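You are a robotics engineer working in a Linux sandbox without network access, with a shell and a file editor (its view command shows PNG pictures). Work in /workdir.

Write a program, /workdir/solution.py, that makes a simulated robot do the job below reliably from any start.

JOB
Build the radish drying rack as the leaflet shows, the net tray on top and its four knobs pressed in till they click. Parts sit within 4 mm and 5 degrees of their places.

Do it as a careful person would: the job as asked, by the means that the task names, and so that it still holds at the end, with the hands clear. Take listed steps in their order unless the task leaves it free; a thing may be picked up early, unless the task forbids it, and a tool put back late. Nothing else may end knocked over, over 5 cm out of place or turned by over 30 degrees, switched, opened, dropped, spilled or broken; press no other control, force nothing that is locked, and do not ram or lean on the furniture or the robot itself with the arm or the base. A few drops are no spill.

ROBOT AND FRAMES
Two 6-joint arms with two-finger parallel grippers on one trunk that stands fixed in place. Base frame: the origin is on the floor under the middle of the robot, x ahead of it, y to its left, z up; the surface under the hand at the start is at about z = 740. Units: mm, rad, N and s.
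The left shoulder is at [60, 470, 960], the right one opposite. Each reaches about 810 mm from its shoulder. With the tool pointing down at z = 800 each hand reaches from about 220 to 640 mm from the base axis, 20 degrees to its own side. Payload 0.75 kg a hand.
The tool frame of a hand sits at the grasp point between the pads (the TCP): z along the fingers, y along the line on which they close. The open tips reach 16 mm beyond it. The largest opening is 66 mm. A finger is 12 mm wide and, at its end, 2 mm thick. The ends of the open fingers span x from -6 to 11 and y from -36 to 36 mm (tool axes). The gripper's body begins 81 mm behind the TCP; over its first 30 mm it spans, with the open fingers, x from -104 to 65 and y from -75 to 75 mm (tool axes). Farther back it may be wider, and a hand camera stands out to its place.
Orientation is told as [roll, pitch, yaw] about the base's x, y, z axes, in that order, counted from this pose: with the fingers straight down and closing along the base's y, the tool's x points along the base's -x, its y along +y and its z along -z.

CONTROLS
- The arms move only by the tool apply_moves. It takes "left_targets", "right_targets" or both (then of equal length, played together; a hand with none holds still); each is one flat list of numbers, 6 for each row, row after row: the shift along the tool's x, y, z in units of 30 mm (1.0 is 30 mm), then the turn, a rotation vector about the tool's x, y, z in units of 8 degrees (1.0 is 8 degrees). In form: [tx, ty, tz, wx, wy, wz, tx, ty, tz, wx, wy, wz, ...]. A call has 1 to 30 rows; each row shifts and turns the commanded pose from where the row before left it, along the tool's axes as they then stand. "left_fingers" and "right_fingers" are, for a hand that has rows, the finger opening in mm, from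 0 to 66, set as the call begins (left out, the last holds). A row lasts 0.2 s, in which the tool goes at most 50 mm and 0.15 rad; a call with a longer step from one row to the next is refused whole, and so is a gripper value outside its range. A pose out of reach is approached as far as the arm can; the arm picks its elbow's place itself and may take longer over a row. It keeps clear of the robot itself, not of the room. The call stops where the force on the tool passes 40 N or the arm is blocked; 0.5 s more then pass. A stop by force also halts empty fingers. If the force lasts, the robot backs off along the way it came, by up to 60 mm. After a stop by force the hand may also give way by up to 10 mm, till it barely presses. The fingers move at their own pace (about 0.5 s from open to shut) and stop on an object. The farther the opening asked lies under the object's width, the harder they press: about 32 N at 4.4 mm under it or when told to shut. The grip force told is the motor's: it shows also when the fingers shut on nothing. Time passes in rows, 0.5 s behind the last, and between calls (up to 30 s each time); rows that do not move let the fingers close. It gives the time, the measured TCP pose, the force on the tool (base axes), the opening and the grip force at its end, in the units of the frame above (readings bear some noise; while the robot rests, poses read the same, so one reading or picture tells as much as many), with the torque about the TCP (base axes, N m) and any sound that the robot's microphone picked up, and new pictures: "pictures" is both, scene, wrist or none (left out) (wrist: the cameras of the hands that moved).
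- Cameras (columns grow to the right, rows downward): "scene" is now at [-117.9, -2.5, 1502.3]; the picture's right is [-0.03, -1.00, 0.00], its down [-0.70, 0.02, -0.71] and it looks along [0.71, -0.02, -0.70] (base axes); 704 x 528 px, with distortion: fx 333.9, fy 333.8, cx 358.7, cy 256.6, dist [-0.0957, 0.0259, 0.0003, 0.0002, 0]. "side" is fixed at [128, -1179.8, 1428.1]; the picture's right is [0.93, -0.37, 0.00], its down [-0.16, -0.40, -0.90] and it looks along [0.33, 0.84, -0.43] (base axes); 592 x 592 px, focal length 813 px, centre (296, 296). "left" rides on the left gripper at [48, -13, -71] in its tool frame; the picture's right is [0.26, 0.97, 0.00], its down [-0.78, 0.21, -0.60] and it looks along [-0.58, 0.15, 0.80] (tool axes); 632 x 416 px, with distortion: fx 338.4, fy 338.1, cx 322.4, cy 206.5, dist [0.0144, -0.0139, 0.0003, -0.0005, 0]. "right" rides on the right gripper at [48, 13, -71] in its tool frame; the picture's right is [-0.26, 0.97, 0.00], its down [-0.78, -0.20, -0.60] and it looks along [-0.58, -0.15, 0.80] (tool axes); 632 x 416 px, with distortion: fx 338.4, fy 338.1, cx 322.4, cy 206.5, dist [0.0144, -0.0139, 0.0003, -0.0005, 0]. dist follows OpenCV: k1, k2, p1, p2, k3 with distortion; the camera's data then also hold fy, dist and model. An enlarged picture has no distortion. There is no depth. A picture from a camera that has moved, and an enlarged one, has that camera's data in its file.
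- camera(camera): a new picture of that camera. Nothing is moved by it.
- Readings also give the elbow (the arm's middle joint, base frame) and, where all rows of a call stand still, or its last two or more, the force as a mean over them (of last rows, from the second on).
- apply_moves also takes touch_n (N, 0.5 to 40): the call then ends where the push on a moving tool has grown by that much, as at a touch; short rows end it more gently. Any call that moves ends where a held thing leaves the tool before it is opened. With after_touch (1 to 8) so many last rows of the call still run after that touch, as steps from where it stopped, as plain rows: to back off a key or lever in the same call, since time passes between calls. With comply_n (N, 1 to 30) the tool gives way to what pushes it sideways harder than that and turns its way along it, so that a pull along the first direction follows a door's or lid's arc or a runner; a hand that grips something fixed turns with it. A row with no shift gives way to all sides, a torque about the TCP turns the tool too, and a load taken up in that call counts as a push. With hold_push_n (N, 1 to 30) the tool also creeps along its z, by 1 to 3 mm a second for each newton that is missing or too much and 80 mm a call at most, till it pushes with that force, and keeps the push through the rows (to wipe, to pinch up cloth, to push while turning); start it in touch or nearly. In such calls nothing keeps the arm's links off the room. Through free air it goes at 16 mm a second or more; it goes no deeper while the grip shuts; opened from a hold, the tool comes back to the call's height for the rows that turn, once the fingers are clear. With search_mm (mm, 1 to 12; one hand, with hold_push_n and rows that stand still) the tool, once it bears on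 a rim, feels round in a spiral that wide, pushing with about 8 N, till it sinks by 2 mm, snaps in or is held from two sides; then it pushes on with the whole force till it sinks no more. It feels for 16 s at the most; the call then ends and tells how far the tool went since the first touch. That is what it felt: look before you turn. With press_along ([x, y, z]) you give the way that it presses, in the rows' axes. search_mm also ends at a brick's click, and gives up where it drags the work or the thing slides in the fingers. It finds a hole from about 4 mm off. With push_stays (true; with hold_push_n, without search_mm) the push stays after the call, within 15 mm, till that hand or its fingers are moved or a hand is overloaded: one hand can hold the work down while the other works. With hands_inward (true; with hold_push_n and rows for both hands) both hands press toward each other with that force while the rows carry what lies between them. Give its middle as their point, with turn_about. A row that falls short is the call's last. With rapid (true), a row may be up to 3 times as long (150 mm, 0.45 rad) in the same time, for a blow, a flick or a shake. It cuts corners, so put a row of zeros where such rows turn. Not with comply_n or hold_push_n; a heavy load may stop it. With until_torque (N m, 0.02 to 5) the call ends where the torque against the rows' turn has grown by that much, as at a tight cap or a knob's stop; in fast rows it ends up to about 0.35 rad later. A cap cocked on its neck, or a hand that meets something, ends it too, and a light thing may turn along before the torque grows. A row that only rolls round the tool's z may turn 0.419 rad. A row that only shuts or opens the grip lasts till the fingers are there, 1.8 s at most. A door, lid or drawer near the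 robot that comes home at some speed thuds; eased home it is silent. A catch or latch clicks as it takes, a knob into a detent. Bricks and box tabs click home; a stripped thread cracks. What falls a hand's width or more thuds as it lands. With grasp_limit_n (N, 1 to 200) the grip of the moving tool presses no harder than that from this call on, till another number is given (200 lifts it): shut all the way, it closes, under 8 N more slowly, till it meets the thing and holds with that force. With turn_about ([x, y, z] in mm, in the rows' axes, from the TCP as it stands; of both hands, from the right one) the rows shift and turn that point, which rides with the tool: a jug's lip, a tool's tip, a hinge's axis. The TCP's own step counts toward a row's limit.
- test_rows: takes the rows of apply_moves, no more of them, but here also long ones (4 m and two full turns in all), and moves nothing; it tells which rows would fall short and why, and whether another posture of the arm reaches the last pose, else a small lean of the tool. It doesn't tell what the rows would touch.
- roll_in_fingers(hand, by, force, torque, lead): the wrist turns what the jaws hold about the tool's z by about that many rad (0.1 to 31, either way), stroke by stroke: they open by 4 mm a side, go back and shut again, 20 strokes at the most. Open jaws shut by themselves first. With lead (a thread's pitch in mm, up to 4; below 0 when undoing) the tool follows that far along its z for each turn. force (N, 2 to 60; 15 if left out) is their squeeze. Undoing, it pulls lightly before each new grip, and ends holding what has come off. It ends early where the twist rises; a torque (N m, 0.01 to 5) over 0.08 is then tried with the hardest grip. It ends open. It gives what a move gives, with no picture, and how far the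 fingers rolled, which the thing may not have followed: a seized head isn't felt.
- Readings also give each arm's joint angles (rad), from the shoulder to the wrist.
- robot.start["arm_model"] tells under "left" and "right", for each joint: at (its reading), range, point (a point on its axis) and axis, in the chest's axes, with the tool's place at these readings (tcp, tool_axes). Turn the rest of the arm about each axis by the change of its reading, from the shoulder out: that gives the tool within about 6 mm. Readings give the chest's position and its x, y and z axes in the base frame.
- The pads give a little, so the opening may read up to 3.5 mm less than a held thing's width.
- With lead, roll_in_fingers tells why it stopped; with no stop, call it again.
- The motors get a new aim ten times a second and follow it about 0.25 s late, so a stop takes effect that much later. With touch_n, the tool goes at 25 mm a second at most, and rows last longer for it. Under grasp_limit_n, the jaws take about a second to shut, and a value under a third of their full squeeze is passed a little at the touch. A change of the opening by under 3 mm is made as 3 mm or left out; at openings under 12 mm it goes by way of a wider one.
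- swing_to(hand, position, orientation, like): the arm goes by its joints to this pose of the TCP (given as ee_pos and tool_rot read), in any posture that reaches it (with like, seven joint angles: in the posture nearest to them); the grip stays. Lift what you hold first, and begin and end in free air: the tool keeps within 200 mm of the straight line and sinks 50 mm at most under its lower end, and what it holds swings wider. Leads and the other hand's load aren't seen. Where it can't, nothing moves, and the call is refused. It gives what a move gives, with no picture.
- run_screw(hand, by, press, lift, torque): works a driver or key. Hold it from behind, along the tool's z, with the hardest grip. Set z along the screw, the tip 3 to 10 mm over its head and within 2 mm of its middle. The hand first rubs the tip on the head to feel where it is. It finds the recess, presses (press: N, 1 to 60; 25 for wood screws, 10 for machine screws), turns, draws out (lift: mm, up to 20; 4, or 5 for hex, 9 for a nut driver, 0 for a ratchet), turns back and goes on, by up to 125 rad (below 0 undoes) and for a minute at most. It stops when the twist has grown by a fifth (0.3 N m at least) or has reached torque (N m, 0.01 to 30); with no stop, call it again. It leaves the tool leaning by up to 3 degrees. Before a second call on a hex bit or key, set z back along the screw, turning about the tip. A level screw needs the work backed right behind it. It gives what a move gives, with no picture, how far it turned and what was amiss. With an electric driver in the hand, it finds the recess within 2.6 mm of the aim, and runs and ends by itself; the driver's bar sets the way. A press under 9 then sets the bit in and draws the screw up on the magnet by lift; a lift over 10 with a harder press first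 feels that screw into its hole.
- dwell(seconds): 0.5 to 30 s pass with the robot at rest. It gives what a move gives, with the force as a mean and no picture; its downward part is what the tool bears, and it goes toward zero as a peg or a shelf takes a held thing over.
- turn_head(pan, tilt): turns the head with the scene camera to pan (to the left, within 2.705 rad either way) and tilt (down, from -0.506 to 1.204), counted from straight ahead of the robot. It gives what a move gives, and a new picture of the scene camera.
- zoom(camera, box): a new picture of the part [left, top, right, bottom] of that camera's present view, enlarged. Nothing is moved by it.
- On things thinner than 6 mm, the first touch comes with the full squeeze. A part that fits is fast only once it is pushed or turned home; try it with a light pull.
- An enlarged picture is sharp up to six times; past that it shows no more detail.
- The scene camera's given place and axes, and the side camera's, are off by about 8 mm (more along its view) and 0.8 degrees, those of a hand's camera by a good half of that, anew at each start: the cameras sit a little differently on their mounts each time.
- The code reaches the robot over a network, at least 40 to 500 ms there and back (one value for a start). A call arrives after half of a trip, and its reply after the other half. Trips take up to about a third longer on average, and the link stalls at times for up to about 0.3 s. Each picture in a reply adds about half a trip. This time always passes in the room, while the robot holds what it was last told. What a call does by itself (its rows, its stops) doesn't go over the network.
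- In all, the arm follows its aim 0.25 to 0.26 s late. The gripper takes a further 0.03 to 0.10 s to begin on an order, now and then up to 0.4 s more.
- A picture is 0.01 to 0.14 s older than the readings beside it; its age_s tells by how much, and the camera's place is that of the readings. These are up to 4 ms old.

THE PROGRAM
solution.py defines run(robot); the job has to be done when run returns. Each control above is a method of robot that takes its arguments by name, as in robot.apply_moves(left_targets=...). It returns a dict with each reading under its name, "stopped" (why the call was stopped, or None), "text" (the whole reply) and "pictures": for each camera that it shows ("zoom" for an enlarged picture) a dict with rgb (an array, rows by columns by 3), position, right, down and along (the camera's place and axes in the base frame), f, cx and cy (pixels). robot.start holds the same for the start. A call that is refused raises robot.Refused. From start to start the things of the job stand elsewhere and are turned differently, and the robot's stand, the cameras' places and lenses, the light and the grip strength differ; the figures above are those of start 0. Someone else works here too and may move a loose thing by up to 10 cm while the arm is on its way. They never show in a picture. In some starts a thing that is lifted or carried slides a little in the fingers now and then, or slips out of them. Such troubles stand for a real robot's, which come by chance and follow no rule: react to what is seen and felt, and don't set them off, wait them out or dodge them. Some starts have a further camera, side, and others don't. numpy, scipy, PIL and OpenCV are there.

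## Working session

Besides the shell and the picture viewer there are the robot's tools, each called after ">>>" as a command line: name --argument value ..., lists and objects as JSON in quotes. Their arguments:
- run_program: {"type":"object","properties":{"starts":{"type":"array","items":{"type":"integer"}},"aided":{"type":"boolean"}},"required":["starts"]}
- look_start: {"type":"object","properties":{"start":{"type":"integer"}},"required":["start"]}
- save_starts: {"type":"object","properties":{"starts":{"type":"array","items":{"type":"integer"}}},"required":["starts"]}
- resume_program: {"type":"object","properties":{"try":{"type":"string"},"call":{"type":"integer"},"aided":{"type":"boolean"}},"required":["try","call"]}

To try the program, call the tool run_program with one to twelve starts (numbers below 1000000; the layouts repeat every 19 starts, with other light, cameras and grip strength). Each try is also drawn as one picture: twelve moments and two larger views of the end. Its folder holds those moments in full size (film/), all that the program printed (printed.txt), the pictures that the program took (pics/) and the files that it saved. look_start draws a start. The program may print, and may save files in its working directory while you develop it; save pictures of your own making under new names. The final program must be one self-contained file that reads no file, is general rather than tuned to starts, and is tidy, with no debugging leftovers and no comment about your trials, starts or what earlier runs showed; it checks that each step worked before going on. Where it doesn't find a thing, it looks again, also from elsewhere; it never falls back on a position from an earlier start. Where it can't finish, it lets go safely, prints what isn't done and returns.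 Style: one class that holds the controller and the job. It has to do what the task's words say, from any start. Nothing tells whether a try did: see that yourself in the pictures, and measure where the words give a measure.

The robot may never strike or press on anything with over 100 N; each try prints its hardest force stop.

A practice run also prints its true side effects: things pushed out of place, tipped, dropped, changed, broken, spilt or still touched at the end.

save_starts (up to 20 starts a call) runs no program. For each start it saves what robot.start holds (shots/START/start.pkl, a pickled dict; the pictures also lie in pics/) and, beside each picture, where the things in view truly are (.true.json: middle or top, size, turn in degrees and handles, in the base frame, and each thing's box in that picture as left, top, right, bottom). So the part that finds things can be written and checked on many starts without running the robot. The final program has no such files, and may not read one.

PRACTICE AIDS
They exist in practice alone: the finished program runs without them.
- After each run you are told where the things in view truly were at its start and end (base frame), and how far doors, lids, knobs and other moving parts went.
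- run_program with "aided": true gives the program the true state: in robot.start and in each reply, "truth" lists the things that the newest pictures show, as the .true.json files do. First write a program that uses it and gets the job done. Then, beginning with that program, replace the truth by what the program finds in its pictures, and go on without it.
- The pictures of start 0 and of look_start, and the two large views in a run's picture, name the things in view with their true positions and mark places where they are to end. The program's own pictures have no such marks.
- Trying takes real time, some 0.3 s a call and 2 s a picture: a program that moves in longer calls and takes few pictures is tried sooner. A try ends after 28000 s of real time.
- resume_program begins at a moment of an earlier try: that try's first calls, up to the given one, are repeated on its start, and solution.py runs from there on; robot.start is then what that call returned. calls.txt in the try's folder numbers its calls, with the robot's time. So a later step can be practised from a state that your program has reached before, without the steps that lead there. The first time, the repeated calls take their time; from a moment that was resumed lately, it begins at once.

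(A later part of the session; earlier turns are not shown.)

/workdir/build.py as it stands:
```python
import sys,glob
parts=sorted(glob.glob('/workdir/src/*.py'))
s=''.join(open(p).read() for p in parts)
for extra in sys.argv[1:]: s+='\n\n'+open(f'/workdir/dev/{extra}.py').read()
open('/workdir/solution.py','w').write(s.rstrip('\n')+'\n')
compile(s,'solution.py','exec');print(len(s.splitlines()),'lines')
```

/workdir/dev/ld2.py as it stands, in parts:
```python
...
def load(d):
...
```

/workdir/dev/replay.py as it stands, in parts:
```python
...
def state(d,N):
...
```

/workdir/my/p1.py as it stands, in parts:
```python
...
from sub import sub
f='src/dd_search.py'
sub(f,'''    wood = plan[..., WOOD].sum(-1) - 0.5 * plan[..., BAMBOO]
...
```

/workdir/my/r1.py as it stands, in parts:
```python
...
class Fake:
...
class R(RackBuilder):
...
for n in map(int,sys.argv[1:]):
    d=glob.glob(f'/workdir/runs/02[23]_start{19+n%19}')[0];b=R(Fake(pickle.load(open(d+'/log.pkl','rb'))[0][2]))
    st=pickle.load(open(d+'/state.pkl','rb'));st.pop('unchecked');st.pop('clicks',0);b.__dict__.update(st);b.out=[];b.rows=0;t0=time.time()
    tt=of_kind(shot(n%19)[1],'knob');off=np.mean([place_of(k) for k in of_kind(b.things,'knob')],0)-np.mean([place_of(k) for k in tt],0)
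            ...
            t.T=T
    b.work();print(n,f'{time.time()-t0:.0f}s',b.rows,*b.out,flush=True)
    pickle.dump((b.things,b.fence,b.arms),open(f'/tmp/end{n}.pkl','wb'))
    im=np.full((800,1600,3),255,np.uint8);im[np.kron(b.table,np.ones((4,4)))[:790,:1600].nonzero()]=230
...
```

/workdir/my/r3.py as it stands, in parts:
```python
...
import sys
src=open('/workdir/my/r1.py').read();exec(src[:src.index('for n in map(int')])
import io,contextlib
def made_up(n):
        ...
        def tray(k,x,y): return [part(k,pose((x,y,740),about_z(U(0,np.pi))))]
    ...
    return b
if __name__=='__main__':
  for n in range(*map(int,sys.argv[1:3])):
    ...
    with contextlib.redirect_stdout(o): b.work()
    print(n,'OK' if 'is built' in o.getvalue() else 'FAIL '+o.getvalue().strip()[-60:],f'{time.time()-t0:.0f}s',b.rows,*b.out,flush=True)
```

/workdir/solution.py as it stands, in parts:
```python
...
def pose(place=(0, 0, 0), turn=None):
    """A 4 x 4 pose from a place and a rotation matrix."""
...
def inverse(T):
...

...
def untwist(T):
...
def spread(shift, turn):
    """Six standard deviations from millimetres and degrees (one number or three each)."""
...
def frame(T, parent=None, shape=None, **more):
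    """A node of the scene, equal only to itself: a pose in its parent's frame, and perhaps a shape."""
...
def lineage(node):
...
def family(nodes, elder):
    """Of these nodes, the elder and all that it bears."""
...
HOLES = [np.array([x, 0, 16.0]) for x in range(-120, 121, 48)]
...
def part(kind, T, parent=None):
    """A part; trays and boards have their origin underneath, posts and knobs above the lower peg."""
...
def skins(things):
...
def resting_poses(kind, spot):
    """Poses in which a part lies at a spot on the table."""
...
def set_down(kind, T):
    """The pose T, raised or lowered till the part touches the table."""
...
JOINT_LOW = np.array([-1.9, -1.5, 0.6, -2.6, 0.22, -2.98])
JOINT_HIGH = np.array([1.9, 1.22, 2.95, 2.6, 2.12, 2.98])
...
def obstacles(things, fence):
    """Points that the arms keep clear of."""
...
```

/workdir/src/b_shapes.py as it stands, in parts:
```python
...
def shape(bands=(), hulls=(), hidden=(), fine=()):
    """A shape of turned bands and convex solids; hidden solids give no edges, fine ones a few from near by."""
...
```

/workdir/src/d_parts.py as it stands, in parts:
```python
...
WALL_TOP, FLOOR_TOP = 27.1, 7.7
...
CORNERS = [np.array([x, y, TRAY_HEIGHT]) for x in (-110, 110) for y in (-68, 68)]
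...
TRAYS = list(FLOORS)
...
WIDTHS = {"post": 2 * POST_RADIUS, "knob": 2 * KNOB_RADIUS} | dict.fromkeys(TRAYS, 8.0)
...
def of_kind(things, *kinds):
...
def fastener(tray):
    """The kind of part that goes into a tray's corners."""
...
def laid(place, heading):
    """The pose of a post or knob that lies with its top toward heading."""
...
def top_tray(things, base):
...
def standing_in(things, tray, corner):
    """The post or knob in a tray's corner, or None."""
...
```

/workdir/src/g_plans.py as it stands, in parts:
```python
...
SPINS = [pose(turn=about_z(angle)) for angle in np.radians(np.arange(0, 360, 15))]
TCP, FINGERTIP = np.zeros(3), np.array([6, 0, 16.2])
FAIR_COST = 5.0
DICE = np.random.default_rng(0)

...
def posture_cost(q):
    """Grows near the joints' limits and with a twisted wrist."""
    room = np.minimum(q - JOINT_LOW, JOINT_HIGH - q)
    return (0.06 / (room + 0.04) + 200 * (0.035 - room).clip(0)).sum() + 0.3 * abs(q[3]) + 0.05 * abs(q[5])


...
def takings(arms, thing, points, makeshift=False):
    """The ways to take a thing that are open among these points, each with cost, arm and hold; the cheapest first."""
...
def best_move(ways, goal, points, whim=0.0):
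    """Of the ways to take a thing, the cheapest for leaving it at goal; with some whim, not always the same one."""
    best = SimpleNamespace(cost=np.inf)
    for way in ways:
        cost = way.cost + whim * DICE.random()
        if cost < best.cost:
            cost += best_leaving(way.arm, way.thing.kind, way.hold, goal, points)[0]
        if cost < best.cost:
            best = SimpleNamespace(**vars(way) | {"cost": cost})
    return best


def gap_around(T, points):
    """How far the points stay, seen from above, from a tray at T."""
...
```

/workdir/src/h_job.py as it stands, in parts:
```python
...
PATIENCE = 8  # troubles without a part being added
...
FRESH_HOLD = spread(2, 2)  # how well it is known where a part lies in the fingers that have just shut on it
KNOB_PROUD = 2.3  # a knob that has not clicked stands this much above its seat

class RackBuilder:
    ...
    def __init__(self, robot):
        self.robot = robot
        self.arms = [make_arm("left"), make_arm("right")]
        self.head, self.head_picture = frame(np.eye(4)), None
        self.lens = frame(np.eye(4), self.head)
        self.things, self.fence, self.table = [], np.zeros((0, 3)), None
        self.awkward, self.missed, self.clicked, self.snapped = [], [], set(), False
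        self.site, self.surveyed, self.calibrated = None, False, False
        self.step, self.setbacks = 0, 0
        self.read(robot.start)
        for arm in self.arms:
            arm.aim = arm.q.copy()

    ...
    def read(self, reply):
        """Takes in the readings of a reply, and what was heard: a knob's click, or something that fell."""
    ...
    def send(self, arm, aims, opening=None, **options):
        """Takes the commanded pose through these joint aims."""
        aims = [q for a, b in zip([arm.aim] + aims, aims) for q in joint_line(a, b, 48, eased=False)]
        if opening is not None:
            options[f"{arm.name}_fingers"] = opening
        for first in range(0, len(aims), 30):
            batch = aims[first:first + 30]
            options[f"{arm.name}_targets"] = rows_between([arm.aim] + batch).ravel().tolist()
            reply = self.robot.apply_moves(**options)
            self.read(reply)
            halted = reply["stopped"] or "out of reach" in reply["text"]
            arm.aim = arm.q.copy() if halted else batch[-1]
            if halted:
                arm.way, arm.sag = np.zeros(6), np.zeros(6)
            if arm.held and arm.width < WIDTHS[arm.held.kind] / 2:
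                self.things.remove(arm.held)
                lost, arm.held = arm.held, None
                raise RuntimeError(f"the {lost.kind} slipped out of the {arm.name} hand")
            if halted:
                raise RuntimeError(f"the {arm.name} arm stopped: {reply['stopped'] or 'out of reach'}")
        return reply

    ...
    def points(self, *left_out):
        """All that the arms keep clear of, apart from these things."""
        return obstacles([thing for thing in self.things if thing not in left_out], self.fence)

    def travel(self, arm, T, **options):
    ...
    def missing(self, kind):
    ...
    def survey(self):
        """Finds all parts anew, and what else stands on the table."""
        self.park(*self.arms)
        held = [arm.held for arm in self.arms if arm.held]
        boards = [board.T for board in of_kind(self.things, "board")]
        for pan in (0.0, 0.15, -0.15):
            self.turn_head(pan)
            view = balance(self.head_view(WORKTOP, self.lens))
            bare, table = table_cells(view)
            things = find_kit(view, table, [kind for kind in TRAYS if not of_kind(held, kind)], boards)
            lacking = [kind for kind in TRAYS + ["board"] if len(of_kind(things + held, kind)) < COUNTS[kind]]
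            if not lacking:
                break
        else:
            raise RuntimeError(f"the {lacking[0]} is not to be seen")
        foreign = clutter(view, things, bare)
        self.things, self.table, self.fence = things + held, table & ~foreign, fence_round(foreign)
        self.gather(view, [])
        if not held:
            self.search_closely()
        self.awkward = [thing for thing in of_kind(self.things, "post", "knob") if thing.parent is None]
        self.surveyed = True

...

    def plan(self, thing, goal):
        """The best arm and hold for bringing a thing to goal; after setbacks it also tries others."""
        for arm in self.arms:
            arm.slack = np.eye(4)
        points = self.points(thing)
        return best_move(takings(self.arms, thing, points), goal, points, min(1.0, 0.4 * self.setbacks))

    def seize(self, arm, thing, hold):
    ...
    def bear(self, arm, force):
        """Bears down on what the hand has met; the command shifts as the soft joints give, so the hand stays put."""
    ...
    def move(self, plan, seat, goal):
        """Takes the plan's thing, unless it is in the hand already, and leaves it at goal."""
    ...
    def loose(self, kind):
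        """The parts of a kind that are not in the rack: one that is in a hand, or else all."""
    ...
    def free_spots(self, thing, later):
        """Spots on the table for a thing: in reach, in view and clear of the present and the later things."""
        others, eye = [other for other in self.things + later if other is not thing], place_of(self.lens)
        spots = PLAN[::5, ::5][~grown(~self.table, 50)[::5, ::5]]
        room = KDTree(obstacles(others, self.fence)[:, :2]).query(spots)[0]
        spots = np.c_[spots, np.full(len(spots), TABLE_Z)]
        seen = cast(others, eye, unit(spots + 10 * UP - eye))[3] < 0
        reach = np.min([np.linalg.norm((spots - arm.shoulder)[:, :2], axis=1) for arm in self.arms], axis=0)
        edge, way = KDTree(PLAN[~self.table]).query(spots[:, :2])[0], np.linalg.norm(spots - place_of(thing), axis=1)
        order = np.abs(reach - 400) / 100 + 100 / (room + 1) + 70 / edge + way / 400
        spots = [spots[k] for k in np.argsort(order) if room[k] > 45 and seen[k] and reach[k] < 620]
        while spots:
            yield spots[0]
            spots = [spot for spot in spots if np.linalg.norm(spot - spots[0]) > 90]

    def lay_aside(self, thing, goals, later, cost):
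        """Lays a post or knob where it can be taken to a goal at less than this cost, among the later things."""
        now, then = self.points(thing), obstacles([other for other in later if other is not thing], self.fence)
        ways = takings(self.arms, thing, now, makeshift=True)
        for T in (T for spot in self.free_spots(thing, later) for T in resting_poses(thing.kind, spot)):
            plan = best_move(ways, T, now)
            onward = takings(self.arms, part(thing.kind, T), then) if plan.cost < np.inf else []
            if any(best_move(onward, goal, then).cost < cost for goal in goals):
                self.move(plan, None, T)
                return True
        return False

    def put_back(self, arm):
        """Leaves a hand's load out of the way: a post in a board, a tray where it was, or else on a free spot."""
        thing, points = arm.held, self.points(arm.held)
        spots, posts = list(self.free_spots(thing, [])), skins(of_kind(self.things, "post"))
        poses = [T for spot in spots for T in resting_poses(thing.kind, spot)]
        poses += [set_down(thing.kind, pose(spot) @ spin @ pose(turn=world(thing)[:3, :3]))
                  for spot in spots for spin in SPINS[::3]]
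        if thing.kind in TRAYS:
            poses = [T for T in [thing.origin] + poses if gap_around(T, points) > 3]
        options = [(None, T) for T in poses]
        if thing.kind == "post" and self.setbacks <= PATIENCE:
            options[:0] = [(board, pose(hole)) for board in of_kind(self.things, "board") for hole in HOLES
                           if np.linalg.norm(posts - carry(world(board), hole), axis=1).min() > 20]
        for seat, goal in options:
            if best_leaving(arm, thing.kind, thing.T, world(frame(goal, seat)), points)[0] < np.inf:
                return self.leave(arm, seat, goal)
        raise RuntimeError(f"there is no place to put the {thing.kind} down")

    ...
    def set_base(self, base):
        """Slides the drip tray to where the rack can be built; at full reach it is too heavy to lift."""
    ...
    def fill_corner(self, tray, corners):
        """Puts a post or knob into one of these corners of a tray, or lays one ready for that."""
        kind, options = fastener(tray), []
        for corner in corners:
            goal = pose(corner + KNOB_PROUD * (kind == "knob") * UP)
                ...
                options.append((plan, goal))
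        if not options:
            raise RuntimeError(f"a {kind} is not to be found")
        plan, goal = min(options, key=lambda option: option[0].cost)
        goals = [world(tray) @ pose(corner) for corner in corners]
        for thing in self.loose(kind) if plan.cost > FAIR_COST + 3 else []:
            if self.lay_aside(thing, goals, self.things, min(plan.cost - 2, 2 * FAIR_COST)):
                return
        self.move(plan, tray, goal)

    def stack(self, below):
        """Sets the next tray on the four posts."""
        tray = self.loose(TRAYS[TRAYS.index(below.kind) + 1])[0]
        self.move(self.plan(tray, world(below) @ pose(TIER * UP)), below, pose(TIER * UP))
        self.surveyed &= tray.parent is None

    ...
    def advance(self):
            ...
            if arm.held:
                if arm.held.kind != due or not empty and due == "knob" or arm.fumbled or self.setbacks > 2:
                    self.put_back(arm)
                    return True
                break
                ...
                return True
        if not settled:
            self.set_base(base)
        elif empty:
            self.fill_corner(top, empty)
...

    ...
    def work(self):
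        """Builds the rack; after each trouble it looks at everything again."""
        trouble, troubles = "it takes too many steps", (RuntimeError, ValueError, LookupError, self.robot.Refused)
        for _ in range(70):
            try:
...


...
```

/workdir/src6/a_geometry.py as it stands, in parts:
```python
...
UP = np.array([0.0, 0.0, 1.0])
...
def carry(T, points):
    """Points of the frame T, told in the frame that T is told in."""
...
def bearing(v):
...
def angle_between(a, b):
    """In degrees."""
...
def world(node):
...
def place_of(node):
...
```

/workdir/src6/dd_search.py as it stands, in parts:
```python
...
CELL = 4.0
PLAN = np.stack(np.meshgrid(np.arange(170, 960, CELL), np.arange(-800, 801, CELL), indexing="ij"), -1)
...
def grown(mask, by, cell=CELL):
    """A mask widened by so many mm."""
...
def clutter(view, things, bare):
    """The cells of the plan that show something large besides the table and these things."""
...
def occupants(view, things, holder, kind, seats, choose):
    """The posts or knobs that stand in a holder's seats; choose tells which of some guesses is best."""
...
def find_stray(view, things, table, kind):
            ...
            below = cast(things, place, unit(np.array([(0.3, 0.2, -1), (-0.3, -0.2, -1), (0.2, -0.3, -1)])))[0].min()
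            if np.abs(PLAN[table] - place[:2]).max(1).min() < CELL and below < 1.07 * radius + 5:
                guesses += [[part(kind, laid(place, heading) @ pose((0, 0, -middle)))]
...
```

```bash
cd /workdir && rm -rf src7 && cp -r src src7 && cat > my/r4.py <<'EOF'
import sys
src=open('/workdir/my/r3.py').read();exec(src[:src.index("if __name__")])
for n in map(int,sys.argv[1:]):
    b=made_up(n);o=io.StringIO()
    with contextlib.redirect_stdout(o): b.work()
    base=of_kind(b.things,TRAYS[0])[0];top=top_tray(b.things,base)
    print(n,o.getvalue().strip(),*b.out)
    print(' site',place_of(base),np.degrees(bearing(base.T[:,0])),'boards',[place_of(t) for t in of_kind(b.things,'board')])
    for t in b.loose(fastener(top)):
        w=takings(b.arms,t,b.points(t));print(' loose',place_of(t),[(x.arm.name,round(x.cost,1),round(angle_between(x.hold[:3,2],-UP))) for x in w])
    for c in CORNERS:
        if not standing_in(b.things,top,c): print(' empty',carry(world(top),c))
    pickle.dump(b,open(f'/tmp/b{n}.pkl','wb'))
EOF
pkill -f r3.py; tail -n +34 my/r3_a.txt | cut -c1-100; OMP_NUM_THREADS=1 python my/r4.py 1025 1028 > /tmp/o1 2>&1 & cd /workdir; OMP_NUM_THREADS=1 python my/r4.py 1029; wait; cat /tmp/o1
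```

```text
1029 Not done: upper posts, net tray, knobs (a part cannot be brought to its place). cal7 cal7 d575,138,9>460,115,30:l k@450,420:L2.2 k@410,660:L1.1 k@370,-220:R1.4 p:L0.9 p:L1.0 p:L1.4 p:R0.9 s:L0.9 p:L0.9 p:L0.9 p:R0.9
 site [460. 115. 740.] 30.00000000000001 boards [array([450.02, 298.01, 740.  ]), array([425.08, -66.69, 740.  ])]
 loose [544.99 -62.04 756.  ] [('right', np.float64(0.7), 26), ('right', np.float64(0.7), 18), ('right', np.float64(0.9), 34), ('right', np.float64(1.5), 42), ('right', np.float64(1.9), 20), ('right', np.float64(2.2), 35), ('right', np.float64(2.4), 50)]
 empty [589.26 111.11 862.  ]
1025 Not done: upper posts, net tray, knobs (a part cannot be brought to its place). cal7 cal7 d548,133,29>480,130,15:l k@450,-560:R1.2 k@450,380:L3.3 k@370,420:L4.3 p:L1.0 p:L1.0 p:L4.7(13.4>12.5) p:R1.4 s:L0.7 p:L0.8 p:L0.9 p:R2.4(13.3>10.6)
 site [480. 130. 740.] 14.999999999999986 boards [array([431.04, 301.11, 740.  ]), array([568.85, -66.53, 740.  ])]
 loose [688.3  -55.13 756.  ] []
 empty [603.85  92.79 862.  ]
1028 Not done: upper posts, net tray, knobs (a part cannot be brought to its place). cal7 cal7 d514,131,122>480,100,105:l k@310,160:L0.8 k@410,280:L5.5 p:L1.0 p:L0.9 p:L2.9(13.4>13.1) p:R1.8 s:L0.7 p:L0.8 p:L0.8 p:R4.5(13.3>12.6)
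 site [480. 100. 740.] 105.00000000000001 boards [array([464.19, 379.6 , 740.  ]), array([551.12, -41.63, 740.  ])]
 loose [667.8 -13.6 756. ] []
 empty [442.79 -23.85 862.  ]
```

```bash
cd /workdir && cat > my/s1.py <<'EOF'
import glob,re,pickle,numpy as np
for f in sorted(glob.glob('runs/0[5-7]*/dbg.txt')):
    for l in open(f):
        m=re.search(r'\[(\d+) .*!!! the (knob|post) slipped out of the (\w+)',l)
        if not m: continue
        n,a=int(m[1]),m[3]
        try: log=pickle.load(open(f.replace('dbg.txt','log.pkl'),'rb'))
        except Exception: continue
        r0,r=log[n-1][2],log[n][2]
        rows=len(log[n][1].get(a+'_targets',[]))//6
        T0=next((x[2]['truth'] for x in log[n-1::-1] if x[2].get('truth')),None)
        end=None
        for x in log[n:n+12]:
            if x[2].get('truth'): end=x[2]['truth']
        K=lambda T:{tuple(t['centre']) for t in T or [] if m[2] in t['name']}
        print(f.split('/')[1],n,m[2],a,'from',r0.get(a+'_ee_pos'),'to',r[a+'_ee_pos'],'rows',rows,'dt %.1f'%(r['t']-r0['t']),r['stopped'],r.get('heard'),'w',r[a+'_gripper_width'],'| now',K(end)-K(T0))
EOF
python my/s1.py | cut -c1-330
```

```text
063_start92 111 knob left from [532.3, 19.7, 789.8] to [515.6, 33.7, 888.9] rows 25 dt 2.1 stopped in row 4 (left hand): the held thing left the tool; the commanded pose is now the measured one None w 0.0 | now {(504.0, 27.0, 752.0)}
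068_start89 482 post left from [365.4, 679.5, 786.1] to [364.7, 678.9, 785.9] rows 1 dt 1.5 stopped in row 1 (left hand): the held thing left the tool; the commanded pose is now the measured one None w 0.0 | now {(365.0, 693.0, 750.0)}
069_start89 89 knob left from [413.8, 563.4, 900.0] to [332.6, 740.6, 780.0] rows 24 dt 5.8 None None w 9.2 | now {(350.0, 746.0, 752.0)}
069_start89 805 knob left from [327.5, -90.2, 788.8] to [296.0, -32.0, 1057.9] rows 30 dt 4.3 stopped in row 10 (left hand): the held thing left the tool; the commanded pose is now the measured one thud, thud, thud, thud w 0.0 | now {(887.0, -416.0, 12.0)}
069_start96 290 post right from [583.4, -127.6, 767.0] to [584.4, -127.0, 782.1] rows 4 dt 1.6 stopped in row 4 (right hand): the held thing left the tool; the commanded pose is now the measured one None w 0.0 | now {(584.0, -126.0, 750.0)}
071_start105 572 knob left from [238.0, 189.0, 1017.2] to [381.7, 124.9, 998.7] rows 14 dt 3.0 stopped in row 12 (left hand): the held thing left the tool; the commanded pose is now the measured one thud w 0.0 | now {(356.0, 66.0, 752.0)}
072_start115 120 knob left from [445.3, 64.1, 792.5] to [445.2, 489.8, 796.3] rows 26 dt 6.0 stopped in row 26 (left hand): the held thing left the tool; the commanded pose is now the measured one None w 0.0 | now {(385.0, 818.0, 12.0)}Traceback (most recent call last):
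  File "/workdir/my/s1.py", line 16, in <module>
    print(f.split('/')[1],n,m[2],a,'from',r0.get(a+'_ee_pos'),'to',r[a+'_ee_pos'],'rows',rows,'dt %.1f'%(r['t']-r0['t']),r['stopped'],r.get('heard'),'w',r[a+'_gripper_width'],'| now',K(end)-K(T0))
                                                                                                                ~~^^^^^
KeyError: 't'
```

```bash
cd /workdir && sed -i "s/r0,r=log\[n-1\]\[2\],log\[n\]\[2\]/r0,r=next(x[2] for x in log[n-1::-1] if 't' in x[2]),log[n][2]/; s/0\[5-7\]\*/0[3-7]*/" my/s1.py && python my/s1.py | sed 's/; the commanded pose is now the measured one//; s/the held thing left the tool//' | cut -c1-260; grep -l "tray slipped" runs/0[6-7]*/dbg.txt | tr '\n' ' '
```

```text
037_start45 352 post right from [471.5, -515.4, 944.2] to [509.0, -461.0, 936.4] rows 30 dt 1.4 stopped in row 4 (right hand):  thud w 0.0 | now set()
063_start92 111 knob left from [532.3, 19.7, 789.8] to [515.6, 33.7, 888.9] rows 25 dt 2.1 stopped in row 4 (left hand):  None w 0.0 | now {(504.0, 27.0, 752.0)}
068_start89 482 post left from [365.4, 679.5, 786.1] to [364.7, 678.9, 785.9] rows 1 dt 1.5 stopped in row 1 (left hand):  None w 0.0 | now {(365.0, 693.0, 750.0)}
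069_start89 89 knob left from [413.8, 563.4, 900.0] to [332.6, 740.6, 780.0] rows 24 dt 5.8 None None w 9.2 | now {(350.0, 746.0, 752.0)}
069_start89 805 knob left from [327.5, -90.2, 788.8] to [296.0, -32.0, 1057.9] rows 30 dt 4.3 stopped in row 10 (left hand):  thud, thud, thud, thud w 0.0 | now {(887.0, -416.0, 12.0)}
069_start96 290 post right from [583.4, -127.6, 767.0] to [584.4, -127.0, 782.1] rows 4 dt 1.6 stopped in row 4 (right hand):  None w 0.0 | now {(584.0, -126.0, 750.0)}
071_start105 572 knob left from [238.0, 189.0, 1017.2] to [381.7, 124.9, 998.7] rows 14 dt 3.0 stopped in row 12 (left hand):  thud w 0.0 | now {(356.0, 66.0, 752.0)}
072_start115 120 knob left from [445.3, 64.1, 792.5] to [445.2, 489.8, 796.3] rows 26 dt 6.0 stopped in row 26 (left hand):  None w 0.0 | now {(385.0, 818.0, 12.0)}
072_start118 565 post right from [504.0, -762.5, 1057.8] to [501.3, -245.6, 840.3] rows 30 dt 13.8 stopped in row 27 (right hand):  None w 0.0 | now {(533.0, -257.0, 764.0)}
072_start120 63 knob right from [414.1, -654.9, 794.5] to [413.9, -654.8, 794.3] rows 1 dt 1.0 None None w 9.4 | now {(409.0, -654.0, 752.0)}
074_start124 677 knob right from [222.1, -192.3, 991.6] to [485.4, -155.7, 1000.4] rows 26 dt 5.3 stopped in row 21 (right hand):  thud w 0.0 | now {(421.0, 71.0, 760.0)}
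074_start45 598 knob right from [317.3, -258.6, 794.6] to [336.3, -238.5, 876.4] rows 30 dt 2.6 stopped in row 8 (right hand):  None w 0.0 | now {(326.0, -228.0, 752.0)}
runs/069_start96/dbg.txt runs/071_start111/dbg.txt runs/074_start118/dbg.txt runs/074_start122/dbg.txt 
```

```bash
cd /workdir && sed -n 62,105p src/a_geometry.py; cat src/0_head.py; cat dev/sub.py; grep -n "missed\|takings(" src/*.py
```

```text
def bearing(v):
    return np.arctan2(v[1], v[0])


def angle_between(a, b):
    """In degrees."""
    return np.degrees(np.arccos(np.clip(unit(a) @ unit(b), -1, 1)))


def spread(shift, turn):
    """Six standard deviations from millimetres and degrees (one number or three each)."""
    return np.r_[np.ones(3) * shift, np.radians(np.ones(3) * turn)] + 1e-6


def frame(T, parent=None, shape=None, **more):
    """A node of the scene, equal only to itself: a pose in its parent's frame, and perhaps a shape."""
    return SimpleNamespace(identity=object(), T=T, parent=parent, shape=shape, **more)


def world(node):
    return node.T if node.parent is None else world(node.parent) @ node.T


def lineage(node):
    return [] if node is None else [node] + lineage(node.parent)


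def family(nodes, elder):
    """Of these nodes, the elder and all that it bears."""
    return [node for node in nodes if elder in lineage(node)]


def place_of(node):
    return world(node)[:3, 3]


def attach(node, parent):
    """Hangs a node on another parent without moving it."""
    T = world(node)
    node.parent, node.T = parent, T if parent is None else inverse(world(parent)) @ T


"""Builds the radish drying rack: drip tray, posts, slatted tray, posts, net tray, knobs.

The parts are found by fitting their shapes to the edges in the pictures. Lengths are in mm,
angles in rad unless a name or a note says degrees.
"""

import contextlib
import itertools
from types import SimpleNamespace

import cv2
import numpy as np
from scipy.optimize import least_squares
from scipy.spatial import ConvexHull, KDTree
from scipy.spatial.transform import Rotation

TABLE_Z = 740.0


def sub(f,a,b):
    f='/workdir/'+f;s=open(f).read();assert s.count(a)==1,(f,a,s.count(a));open(f,'w').write(s.replace(a,b))
src/g_plans.py:107:def takings(arms, thing, points, makeshift=False):
src/h_job.py:31:        self.awkward, self.missed, self.clicked, self.snapped = [], [], set(), False
src/h_job.py:373:        return best_move(takings(self.arms, thing, points), goal, points, min(1.0, 0.4 * self.setbacks))
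src/h_job.py:530:            self.missed.append(place_of(thing))
src/h_job.py:533:            self.missed.pop()
src/h_job.py:586:        ways = {tray.kind: takings(self.arms, tray, self.points(tray, *knobs)) for tray in trays}
src/h_job.py:623:        ways = takings(self.arms, thing, now, makeshift=True)
src/h_job.py:626:            onward = takings(self.arms, part(thing.kind, T), then) if plan.cost < np.inf else []
src/h_job.py:660:            ways = [] if hidden else takings(self.arms, thing, points)
src/h_job.py:673:        plan = best_slide(takings(self.arms, base, points), self.site, points)
src/h_job.py:687:        """Orders posts or knobs: stray ones first, then those that bar the way, then the nearest; missed ones last."""
src/h_job.py:690:        misses = sum(np.linalg.norm(other - place) < 15 for other in self.missed)
```

```bash
cd /workdir && cat > my/ed3.py <<'EOF'
import sys;sys.path.insert(0,'dev');from sub import sub
H='src/h_job.py'
sub('src/g_plans.py','''    """Grows near the joints' limits and with a twisted wrist."""
    room = np.minimum(q - JOINT_LOW, JOINT_HIGH - q)
''','''    """Grows near the joints' limits and with a twisted wrist; the roll needs room, as a part may lie a bit turned."""
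    room = np.minimum(q - JOINT_LOW, JOINT_HIGH - q) / (1, 1, 1, 1, 1, 3)
''')
sub(H,'''        self.site, self.surveyed, self.calibrated = None, False, False
''','''        self.site, self.surveyed, self.calibrated = None, False, False
        self.undoing, self.undone = False, False
''')
sub(H,'''                self.things.remove(arm.held)
''','''                self.things = [thing for thing in self.things if arm.held not in lineage(thing)]
''')
sub(H,'''        """All that the arms keep clear of, apart from these things."""
        return obstacles([thing for thing in self.things if thing not in left_out], self.fence)
''','''        """All that the arms keep clear of, apart from these things and what they bear."""
        return obstacles([t for t in self.things if not any(node in left_out for node in lineage(t))], self.fence)
''')
sub(H,'''        held = [arm.held for arm in self.arms if arm.held]
        boards =''','''        held = [thing for arm in self.arms for thing in family(self.things, arm.hand)]
        boards =''')
sub(H,'''        foreign = clutter(view, things, bare)
''','''        for tray in of_kind(things, TRAYS[-1]):
            if self.undone and tray.parent is None:
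                things += occupants(view, things, tray, "knob", CORNERS, sharpest)
        foreign = clutter(view, things, bare)
''')
sub(H,'''    def plan(self, thing, goal):
        """The best arm and hold for bringing a thing to goal; after setbacks it also tries others."""
        for arm in self.arms:
            arm.slack = np.eye(4)
        points = self.points(thing)
        return best_move(takings(self.arms, thing, points), goal, points, min(1.0, 0.4 * self.setbacks))
''','''    def ways_to_take(self, thing, makeshift=False):
        """The ways to take a thing as everything stands now; those that have failed before cost more."""
        for arm in self.arms:
            arm.slack = np.eye(4)
        ways = takings(self.arms, thing, self.points(thing), makeshift)
        for way, (T, hold) in itertools.product(ways, self.missed):
            way.cost += 2.5 * np.all(np.abs(untwist(way.hold @ inverse(world(thing)) @ T @ inverse(hold))) < SAME_GRASP)
        return ways

    def plan(self, thing, goal):
        """The best arm and hold for bringing a thing to goal; after setbacks it also tries others."""
        return best_move(self.ways_to_take(thing), goal, self.points(thing), min(1.0, 0.4 * self.setbacks))
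''')
sub(H,'''KNOB_PROUD =''','''SAME_GRASP = spread(12, 8)
KNOB_PROUD =''')
sub(H,'self.missed.append(place_of(thing))','self.missed.append((world(thing), plan.hold))')
sub(H,'sum(np.linalg.norm(other - place) < 15 for other in self.missed)','sum(np.linalg.norm(T[:3, 3] - place) < 15 for T, _ in self.missed)')
sub(H,'''        spots = PLAN[::5, ::5][~grown(~self.table, 50)[::5, ::5]]
''','''        spots = PLAN[::5, ::5][~grown(~self.table, 110 if thing.kind in TRAYS else 50)[::5, ::5]]
''')
sub(H,'''    def lay_aside(self, thing, goals, later, cost):
        """Lays a post or knob where it can be taken to a goal at less than this cost, among the later things."""
        now, then = self.points(thing), obstacles([other for other in later if other is not thing], self.fence)
        ways = takings(self.arms, thing, now, makeshift=True)
        for T in (T for spot in self.free_spots(thing, later) for T in resting_poses(thing.kind, spot)):
            plan = best_move(ways, T, now)
            onward = takings(self.arms, part(thing.kind, T), then) if plan.cost < np.inf else []
            if any(best_move(onward, goal, then).cost < cost for goal in goals):
                self.move(plan, None, T)
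                return True
        return False
''','''    def free_places(self, thing, later):
        """Places out of the way, each a seat and a pose in its frame: for a post the boards' holes, then the table."""
        posts, points = skins(of_kind(self.things, "post")), self.points(thing)
        for board, hole in itertools.product(of_kind(self.things, "board") if thing.kind == "post" else [], HOLES):
            if np.linalg.norm(posts - carry(world(board), hole), axis=1).min() > 20:
                yield board, pose(hole)
        for T in (T for spot in self.free_spots(thing, later) for T in resting_poses(thing.kind, spot)):
            if thing.kind not in TRAYS or gap_around(T, points) > 10:
                yield None, T

    def lay_aside(self, thing, goals, later, cost):
        """Leaves a thing where it can be taken to a goal at less than this cost, among the later things."""
        now, then = self.points(thing), obstacles([other for other in later if other is not thing], self.fence)
        ways = self.ways_to_take(thing, makeshift=True)
        for seat, T in self.free_places(thing, later):
            plan = best_move(ways, world(frame(T, seat)), now)
            onward = takings(self.arms, part(thing.kind, T, seat), then) if plan.cost < np.inf else []
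            if any(best_move(onward, goal, then).cost < cost for goal in goals):
                self.move(plan, seat, T)
                return True
        return False
''')
sub(H,'''        spots, posts = list(self.free_spots(thing, [])), skins(of_kind(self.things, "post"))
        poses = [T for spot in spots for T in resting_poses(thing.kind, spot)]
        poses += [set_down(thing.kind, pose(spot) @ spin @ pose(turn=world(thing)[:3, :3]))
                  for spot in spots for spin in SPINS[::3]]
        if thing.kind in TRAYS:
            poses = [T for T in [thing.origin] + poses if gap_around(T, points) > 3]
        options = [(None, T) for T in poses]
        if thing.kind == "post" and self.setbacks <= PATIENCE:
            options[:0] = [(board, pose(hole)) for board in of_kind(self.things, "board") for hole in HOLES
                           if np.linalg.norm(posts - carry(world(board), hole), axis=1).min() > 20]
        for seat, goal in options:
''','''        places = [(seat, T) for seat, T in self.free_places(thing, []) if seat is None or self.setbacks <= PATIENCE]
        if thing.kind not in TRAYS:
            places += [(None, set_down(thing.kind, pose(spot) @ spin @ pose(turn=world(thing)[:3, :3])))
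                       for spot in self.free_spots(thing, []) for spin in SPINS[::3]]
        elif gap_around(thing.origin, points) > 3:
            places.insert(0, (None, thing.origin))
        for seat, goal in places:
''')
sub(H,'''        if not options:
            raise RuntimeError(f"a {kind} is not to be found")
        plan, goal = min(options, key=lambda option: option[0].cost)
        goals = [world(tray) @ pose(corner) for corner in corners]
        for thing in self.loose(kind) if plan.cost > FAIR_COST + 3 else []:
            if self.lay_aside(thing, goals, self.things, min(plan.cost - 2, 2 * FAIR_COST)):
                return
        self.move(plan, tray, goal)
''','''        plan, goal = min(options, key=lambda option: option[0].cost, default=(NO_PLAN, None))
        goals = [world(tray) @ pose(corner) for corner in corners]
        for thing in self.loose(kind) if plan.cost > FAIR_COST + 3 else []:
            if self.lay_aside(thing, goals, self.things, min(plan.cost - 2, 2 * FAIR_COST)):
                return
        if plan.cost < np.inf:
            return self.move(plan, tray, goal)
        if self.setbacks < 2 or self.undone:
            raise RuntimeError(f"a {kind} is {'out of reach' if options else 'not to be found'}")
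        self.undoing, self.undone, self.setbacks = True, True, 0

    def take_off(self, top, seats):
        """Takes a post or the top tray off the rack again, to get at a part that has fallen into it or behind it."""
        for thing in of_kind([thing for thing in seats if thing], "post") or [top]:
            if self.lay_aside(thing, [world(thing)], self.things, 2 * FAIR_COST):
                self.surveyed &= thing is not top
                return
        raise RuntimeError(f"the {thing.kind} cannot be taken off the rack")
''')
sub(H,'''        tray = self.loose(TRAYS[TRAYS.index(below.kind) + 1])[0]
''','''        tray = self.loose(TRAYS[TRAYS.index(below.kind) + 1])[0]
        self.clicked = set(range(len(CORNERS)))  # knobs that come with the tray have clicked before
''')
sub(H,'''                if arm.held.kind != due or not empty and due == "knob" or arm.fumbled or self.setbacks > 2:
''','''                unwanted = arm.held.kind != due or not empty and due == "knob" or self.undoing
                if unwanted or arm.fumbled or self.setbacks > 2:
''')
sub(H,'''        if not settled:
            self.set_base(base)
''','''        self.undoing &= len(built) > 1 and bool(self.awkward or max(self.missing("post"), self.missing("knob")) > 0)
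        if self.undoing:
            self.take_off(top, seats)
        elif not settled:
            self.set_base(base)
''')
sub(H,'for _ in range(70):','for _ in range(120):')
G='src/g_plans.py'
sub(G,'FAIR_COST = 5.0\n','FAIR_COST, NO_PLAN = 5.0, SimpleNamespace(cost=np.inf)\n')
s=open(G).read().replace('    best = SimpleNamespace(cost=np.inf)\n','    best = NO_PLAN\n');open(G,'w').write(s)
sub('src/dd_search.py','''            if np.abs(PLAN[table] - place[:2]).max(1).min() < CELL and below < 1.07 * radius + 5:''','''            if np.abs(PLAN[table] - place[:2]).max(1).min() < CELL and 0.6 * radius < below < 1.07 * radius + 5:''')
EOF
python my/ed3.py && python build.py && awk 'length>120' solution.py; sed -n '/def advance/,/def get_clear/p' src/h_job.py
```

```text
2142 lines
    def advance(self):
        """Does the next thing that the leaflet asks for; tells whether anything was left to do."""
        if not self.calibrated:
            self.calibrate()
        if not self.surveyed:
            self.survey()
        base = of_kind(self.things, TRAYS[0])[0]
        built, top = family(self.things, base), top_tray(self.things, base)
        tier, corners = TRAYS.index(top.kind), ordered_corners(top)
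        seats = [standing_in(built, top, corner) for corner in corners]
        empty = [corner for corner, thing in zip(corners, seats) if not thing]
        if len(built) == 1 and (self.site is None or not same_stand(self.site, world(base))):
            self.site = self.choose_site(base, 0.3)
        settled = len(built) > 1 or same_stand(self.site, world(base))
        self.site = world(base) if settled else self.site
        self.step = min(1 + 2 * tier + (not empty), len(STEPS) - 1) if settled else 0
        due = STEPS[self.step][1]
        for arm in self.arms:
            if arm.held:
                unwanted = arm.held.kind != due or not empty and due == "knob" or self.undoing
                if unwanted or arm.fumbled or self.setbacks > 2:
                    self.put_back(arm)
                    return True
                break
        else:
            if self.fasten(top, seats) if due == "knob" else self.clear_site():
                return True
        self.undoing &= len(built) > 1 and bool(self.awkward or max(self.missing("post"), self.missing("knob")) > 0)
        if self.undoing:
            self.take_off(top, seats)
        elif not settled:
            self.set_base(base)
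        elif empty:
            self.fill_corner(top, empty)
            self.surveyed &= due == "knob" or not all(standing_in(self.things, top, corner) for corner in corners)
        elif due in TRAYS:
            self.stack(top)
        else:
            return False
        return True

    def get_clear(self):
```

```bash
cd /workdir && cat dev/res.py; grep -n "\[7[0-9][0-9] " runs/074_start124/dbg.txt | grep -v "glide\|settle\|square\|look" | cut -c1-200 | tail -22
```

```text
class X(X):
    def load(s,name):
        s.__dict__.update(pickle.load(open(name if name[0]=='/' else f'/workdir/my/state_{name}.pkl','rb')))
    def show(s,tag,r=None):
        T=s.robot.truth;r=s.robot.log[-1][2]
        print(tag,r['t'],[l for l in r['text'].split('\n') if 'heard' in l],[(*map(int,t['centre']),t['tilt']) for t in T if ('post' in t['name'] and t['centre'][2]!=785) or 'drip' in t['name']])
    def keep(s,tag):
        n=len(s.robot.log)-1;pickle.dump({k:v for k,v in s.__dict__.items() if k!='robot'},open(f'state_{n}.pkl','wb'));say('kept',tag,n)
377:[718 1211s] PRESS 390.5 -129.0 953.3 z0=33.9
379:[723 1232s]   grip 0.0
381:[730 1239s] HEARD snap
382:[734 1244s]     lift n=3 0.1 0.1 30.2 F -1.7 -1.7 -1.6
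383:[734 1244s]   pressed F 15.2
384:[734 1244s] !!! a part cannot be brought to its place < move<move<fill_corner<advance<advance
385:[740 1252s] survey {} drip tray 460,-20,0; board 420,-268,0; board 519,181,-0; knob 430,73,12 built 14
386:[740 1252s] !!! a part cannot be brought to its place < move<move<fill_corner<advance<advance
387:[744 1258s] survey {} drip tray 460,-20,0; board 420,-268,0; board 519,181,0; knob 430,73,12 built 14
388:[744 1258s] !!! a part cannot be brought to its place < move<move<fill_corner<advance<advance
389:[748 1264s] survey {} drip tray 460,-20,0; board 420,-268,0; board 519,181,-0; knob 430,73,12 built 14
390:[748 1264s] !!! a part cannot be brought to its place < move<move<fill_corner<advance<advance
391:[752 1270s] survey {} drip tray 460,-20,0; board 420,-268,0; board 519,181,0; knob 430,73,12 built 14
392:[752 1270s] !!! a part cannot be brought to its place < move<move<fill_corner<advance<advance
393:[756 1276s] survey {} drip tray 460,-20,0; board 420,-268,0; board 519,181,0; knob 430,73,12 built 14
394:[756 1276s] !!! a part cannot be brought to its place < move<move<fill_corner<advance<advance
395:[760 1282s] survey {} drip tray 460,-20,0; board 420,-268,0; board 519,181,0; knob 430,73,12 built 14
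396:[760 1282s] !!! a part cannot be brought to its place < move<move<fill_corner<advance<advance
397:[764 1289s] survey {} drip tray 460,-20,0; board 420,-268,0; board 519,181,-0; knob 430,73,12 built 14
398:[764 1289s] !!! a part cannot be brought to its place < move<move<fill_corner<advance<advance
399:[768 1295s] survey {} drip tray 460,-20,0; board 420,-268,0; board 519,181,0; knob 430,73,12 built 14
400:[768 1295s] !!! a part cannot be brought to its place < move<move<fill_corner<advance<advance
```

```bash
cd /workdir && (OMP_NUM_THREADS=1 python -c "
import sys;sys.path.insert(0,'dev')
import replay;replay.state('074_start124',734);print('done')" > /tmp/rp.txt 2>&1 &)
cat > my/r5.py <<'EOF'
# rehearsal: a knob or post has fallen into or near the rack
import sys
src=open('/workdir/my/r1.py').read();exec(src[:src.index('for n in map(int')])
import copy,io,contextlib
kind,modes,N=sys.argv[1],sys.argv[2].split(','),int(sys.argv[3])
for n in map(int,sys.argv[4:]):
    d=glob.glob(f'/workdir/runs/02[23]_start{19+n%19}')[0];start=pickle.load(open(d+'/log.pkl','rb'))[0][2]
    for trial in range(N):
        b=R(Fake(start));st=pickle.load(open(d+'/state.pkl','rb'));st.pop('unchecked');st.pop('clicks',0);b.__dict__.update(st);b.out=[];b.rows=0;t0=time.time()
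        net0=of_kind(b.things,TRAYS[2])[0].T
        b.things,b.fence,b.arms=pickle.load(open(f'/tmp/end{n}.pkl','rb'));b.calibrated=True
        rng=np.random.default_rng(100*n+trial);base,mid,net=(of_kind(b.things,k)[0] for k in TRAYS)
        if kind=='post':
            net.parent,net.T=None,net0
            k=[t for t in b.things if t.parent is mid][rng.integers(4)]
        else: k=of_kind(b.things,'knob')[rng.integers(4)]
        p0=place_of(k);k.parent=None;r=WIDTHS[kind]/2;half=29 if kind=='post' else 4
        low=skins([t for t in b.things if t is not k and place_of(t)[2]<760]);tree=KDTree(np.r_[low,b.fence][:,:2])
        mode=modes[trial%len(modes)]
        while True:
            h=rng.uniform(0,2*np.pi)
            if kind=='post' and 'old' not in os.environ: h=np.pi/2+h/2
            if mode in('drip','slat'):
                tray=base if mode=='drip' else mid
                P=carry(world(tray),(rng.uniform(-100,100),rng.uniform(-58,58),FLOOR_TOP+r));k.T=laid(P,h)@pose(-half*UP)
                L=carry(inverse(world(tray)),skins([k]));gap=min((np.array([106,64])-np.abs(L[:,:2]).max(0)).min(),KDTree(np.array(CORNERS)[:,:2]).query(L[:,:2])[0].min()-13.4)
                if 0<gap: break
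            else:
                P=np.r_[p0[:2]+rng.normal(0,70,2),740+r];k.T=laid(P,h)@pose(-half*UP);S=skins([k]);gap=tree.query(S[:,:2])[0].min()
                inside_=[np.all(np.abs(carry(inverse(world(t)),S)[:,:2])<t.shape.high[:2]-(9.4 if t.kind in TRAYS else 0),1).any() for t in [base,net]+of_kind(b.things,'board')]
                if P[0]>240 and not any(inside_) and 1.5<gap<(3 if mode=='touch' else 999): break
        b.clicked={0,1,2,3};b.site=world(base)
        if kind=='post':
            adv=b.advance;b.advance=lambda:adv() and b.step<4 or b.undoing or b.undone and sum(t.parent is mid for t in b.things)<4
        o=io.StringIO()
        with contextlib.redirect_stdout(o): b.work()
        print(n,trial,mode,np.round(P[:2]),'r%d'%min(np.linalg.norm((P-a.shoulder)[:2]) for a in b.arms),f'h{np.degrees(h):.0f} gap {gap:.0f}','OK' if 'is built' in o.getvalue() else 'FAIL '+o.getvalue().strip()[-45:],*b.out,f'{time.time()-t0:.0f}s',flush=True)
EOF
ls /tmp/end*.pkl | wc -l; OMP_NUM_THREADS=1 timeout 550 python my/r5.py knob drip,slat 2 0 1 2 3 10 2>&1 | cut -c1-300; cat /tmp/rp.txt
```

```text
19
0 0 drip [511.   2.] r649 h293 gap 6 OK n@450,-380:R4.2(13.5>12.2) p:L2.2(11.8>13.4) p:L0.9 p:R2.1 p:R1.2 s@450,560:L1.1 k@330,180:L8.6 s:L1.1 p:L1.4 p:L2.7(13.4>8.6) p:R1.7 p:R1.1 n:R4.2(12.2>13.5) k:L3.0 11s
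0 1 slat [561.  90.] r628 h112 gap 13 OK n@450,-380:R4.2(13.5>12.2) k@450,560:L9.8 n:R4.2(12.2>13.5) k:L2.8 5s
1 0 drip [522. -70.] r611 h351 gap 14 OK n@470,-480:R2.0 p:L2.3 p:R1.4 p:R1.9 p:R1.0 s@450,380:L5.7(13.9>12.0) k@390,-140:R2.4 s:L5.7(12.0>13.9) p:L2.3 p:R1.4 p:R1.8 p:R0.9 n:R2.0 k:R3.1 11s
1 1 slat [535. -28.] r649 h129 gap 32 OK n@470,-480:R2.0 k@390,-140:R9.4 n:R2.0 k:R5.8 4s
2 0 drip [443. -45.] r572 h206 gap 45 OK n@450,380:L2.0 p:L1.2 p:L1.3 p:R1.6 p:L3.2 s@450,-380:R1.0 k@330,180:L6.4 s:R1.0 p:L1.4 p:L1.2 p:R1.1 p:L2.5 n:L2.0 k:L3.0 12s
2 1 slat [429. -37.] r568 h193 gap 37 OK n@450,380:L2.0 k@450,-380:R5.0 n:L2.0 k:R3.0 5s
3 0 drip [449.  48.] r573 h202 gap 19 OK n@470,480:L1.4 p:L1.8 p:L1.1 p:L2.9 p:L1.1 s@450,-380:R3.2(13.5>11.2) k@290,140:L5.8 s:R3.2(11.2>13.5) p:L2.4 p:L1.1 p:L3.2 p:L1.0 n:L1.4 k:L4.2 13s
3 1 slat [447. 127.] r517 h318 gap 6 OK n@470,480:L1.4 k@450,-380:R9.6 n:L1.4 k@290,-140:R1.2 k:L3.3 10s
10 0 drip [445. -53.] r567 h217 gap 12 OK n@450,380:L2.3 p:R3.9 p:R1.4 p:R1.4 p:R1.0 s@450,-560:R1.0 k@330,-160:R5.6 s:R1.0 p:R5.0 p:R1.3 p:R1.3 p:R0.9 n:L2.3 k:R4.4 13s
10 1 slat [ 456. -121.] r527 h6 gap 6 OK n@450,380:L2.3 p:R3.9 p:R1.4 p:R1.4 p:R1.0 k@450,-560:R3.5 p:R5.0 p:R1.3 p:R1.3 p:R0.9 n:L2.3 k:R2.9 11s
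```

```bash
cd /workdir && sleep 60; cat /tmp/rp.txt; ls runs/074_start124/state_*; cat > dev/u1.py <<'EOF'
_X=X
class X(_X):
    def __init__(s,robot):
        super().__init__(robot)
        s.__dict__.update(pickle.load(open('/workdir/runs/074_start124/state_734.pkl','rb')));s.missed=[]
EOF
python build.py dbg w u1
(OMP_NUM_THREADS=1 nohup nice python my/r5.py post free,free,touch,slat,free,drip 6 0 1 2 3 4 5 6 7 8 9 > my/r5_post.txt 2>&1 &)
```

```text
2296 linesls: cannot access 'runs/074_start124/state_*': No such file or directory
```

```bash
cd /workdir && for i in $(seq 50); do [ -s /tmp/rp.txt ] && break; sleep 10; done; cat /tmp/rp.txt; ls runs/074_start124/state_*
```

```text
done
runs/074_start124/state_734.pkl
```

>>> resume_program --try "074_start124" --call 734 --aided true

```text
start 124: the program ran to its end; ended at 2683 s after 1048 calls; force stops 0; side effects: none; picture: runs/076_start124/film.png
truly, at the start (base frame, mm): drip tray middle [459.0, -74.0, 756.0], turned 88.0 degrees; slatted tray middle [449.0, 397.0, 756.0], turned -11.0 degrees; net tray middle [482.0, -506.0, 756.0], turned -113.0 degrees; bamboo post middle [499.0, 179.0, 785.0], turned -85.0 degrees; bamboo post middle [398.0, -270.0, 785.0], turned -84.0 degrees; bamboo post middle [547.0, 183.0, 785.0], turned -85.0 degrees; bamboo post middle [446.0, -265.0, 785.0], turned -84.0 degrees; bamboo post middle [595.0, 187.0, 785.0], turned -85.0 degrees; bamboo post middle [493.0, -259.0, 785.0], turned -84.0 degrees; bamboo post middle [643.0, 191.0, 785.0], turned -85.0 degrees; bamboo post middle [541.0, -254.0, 785.0], turned -84.0 degrees; corner knob middle [341.0, -54.0, 752.0], turned -74.0 degrees; corner knob middle [300.0, 69.0, 752.0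], turned 6.0 degrees; corner knob middle [386.0, 101.0, 752.0], turned -109.0 degrees; corner knob middle [298.0, -107.0, 752.0], turned -98.0 degrees; peg board middle [422.0, -267.0, 748.0], turned -84.0 degrees
truly, at the end (base frame, mm): drip tray middle [460.0, -21.0, 756.0], turned 90.0 degrees; slatted tray middle [461.0, -21.0, 846.0], turned -90.0 degrees; net tray middle [461.0, -21.0, 936.0], turned -90.0 degrees; bamboo post middle [393.0, 89.0, 891.0], turned 43.0 degrees; bamboo post middle [529.0, 89.0, 801.0], turned 30.0 degrees; bamboo post middle [393.0, -131.0, 891.0], turned -150.0 degrees; bamboo post middle [393.0, 89.0, 801.0], turned 178.0 degrees; bamboo post middle [528.0, -131.0, 801.0], turned -1.0 degrees; bamboo post middle [529.0, 88.0, 891.0], turned 89.0 degrees; bamboo post middle [392.0, -131.0, 801.0], turned 12.0 degrees; bamboo post middle [528.0, -131.0, 891.0], turned -46.0 degrees; corner knob middle [393.0, 89.0, 957.0], turned 110.0 degrees; corner knob middle [392.0, -131.0, 957.0], turned 114.0 degrees; corner knob middle [529.0, 89.0, 957.0], turned 56.0 degrees; corner knob middle [420.0, 70.0, 760.0], turned 116.0 degrees
Not done: knobs (a knob is out of reach).
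1049 calls 2682s cpu 165 | 6:a knob is out of reach | 197:the post does not go into its place | 696:the slatted tray slipped out of the right hand | 845:the post cannot be set down as it is held | 1016:a knob is out of reach | 1020:a knob is out of reach | 1024:a knob is out of reach | 1028:a knob is out of reach | 1032:a knob is out of reach | 1036:a knob is out of reach | 1040:a knob is out of reach | 1044:a knob is out of reach | 1048:a knob is out of reach
```

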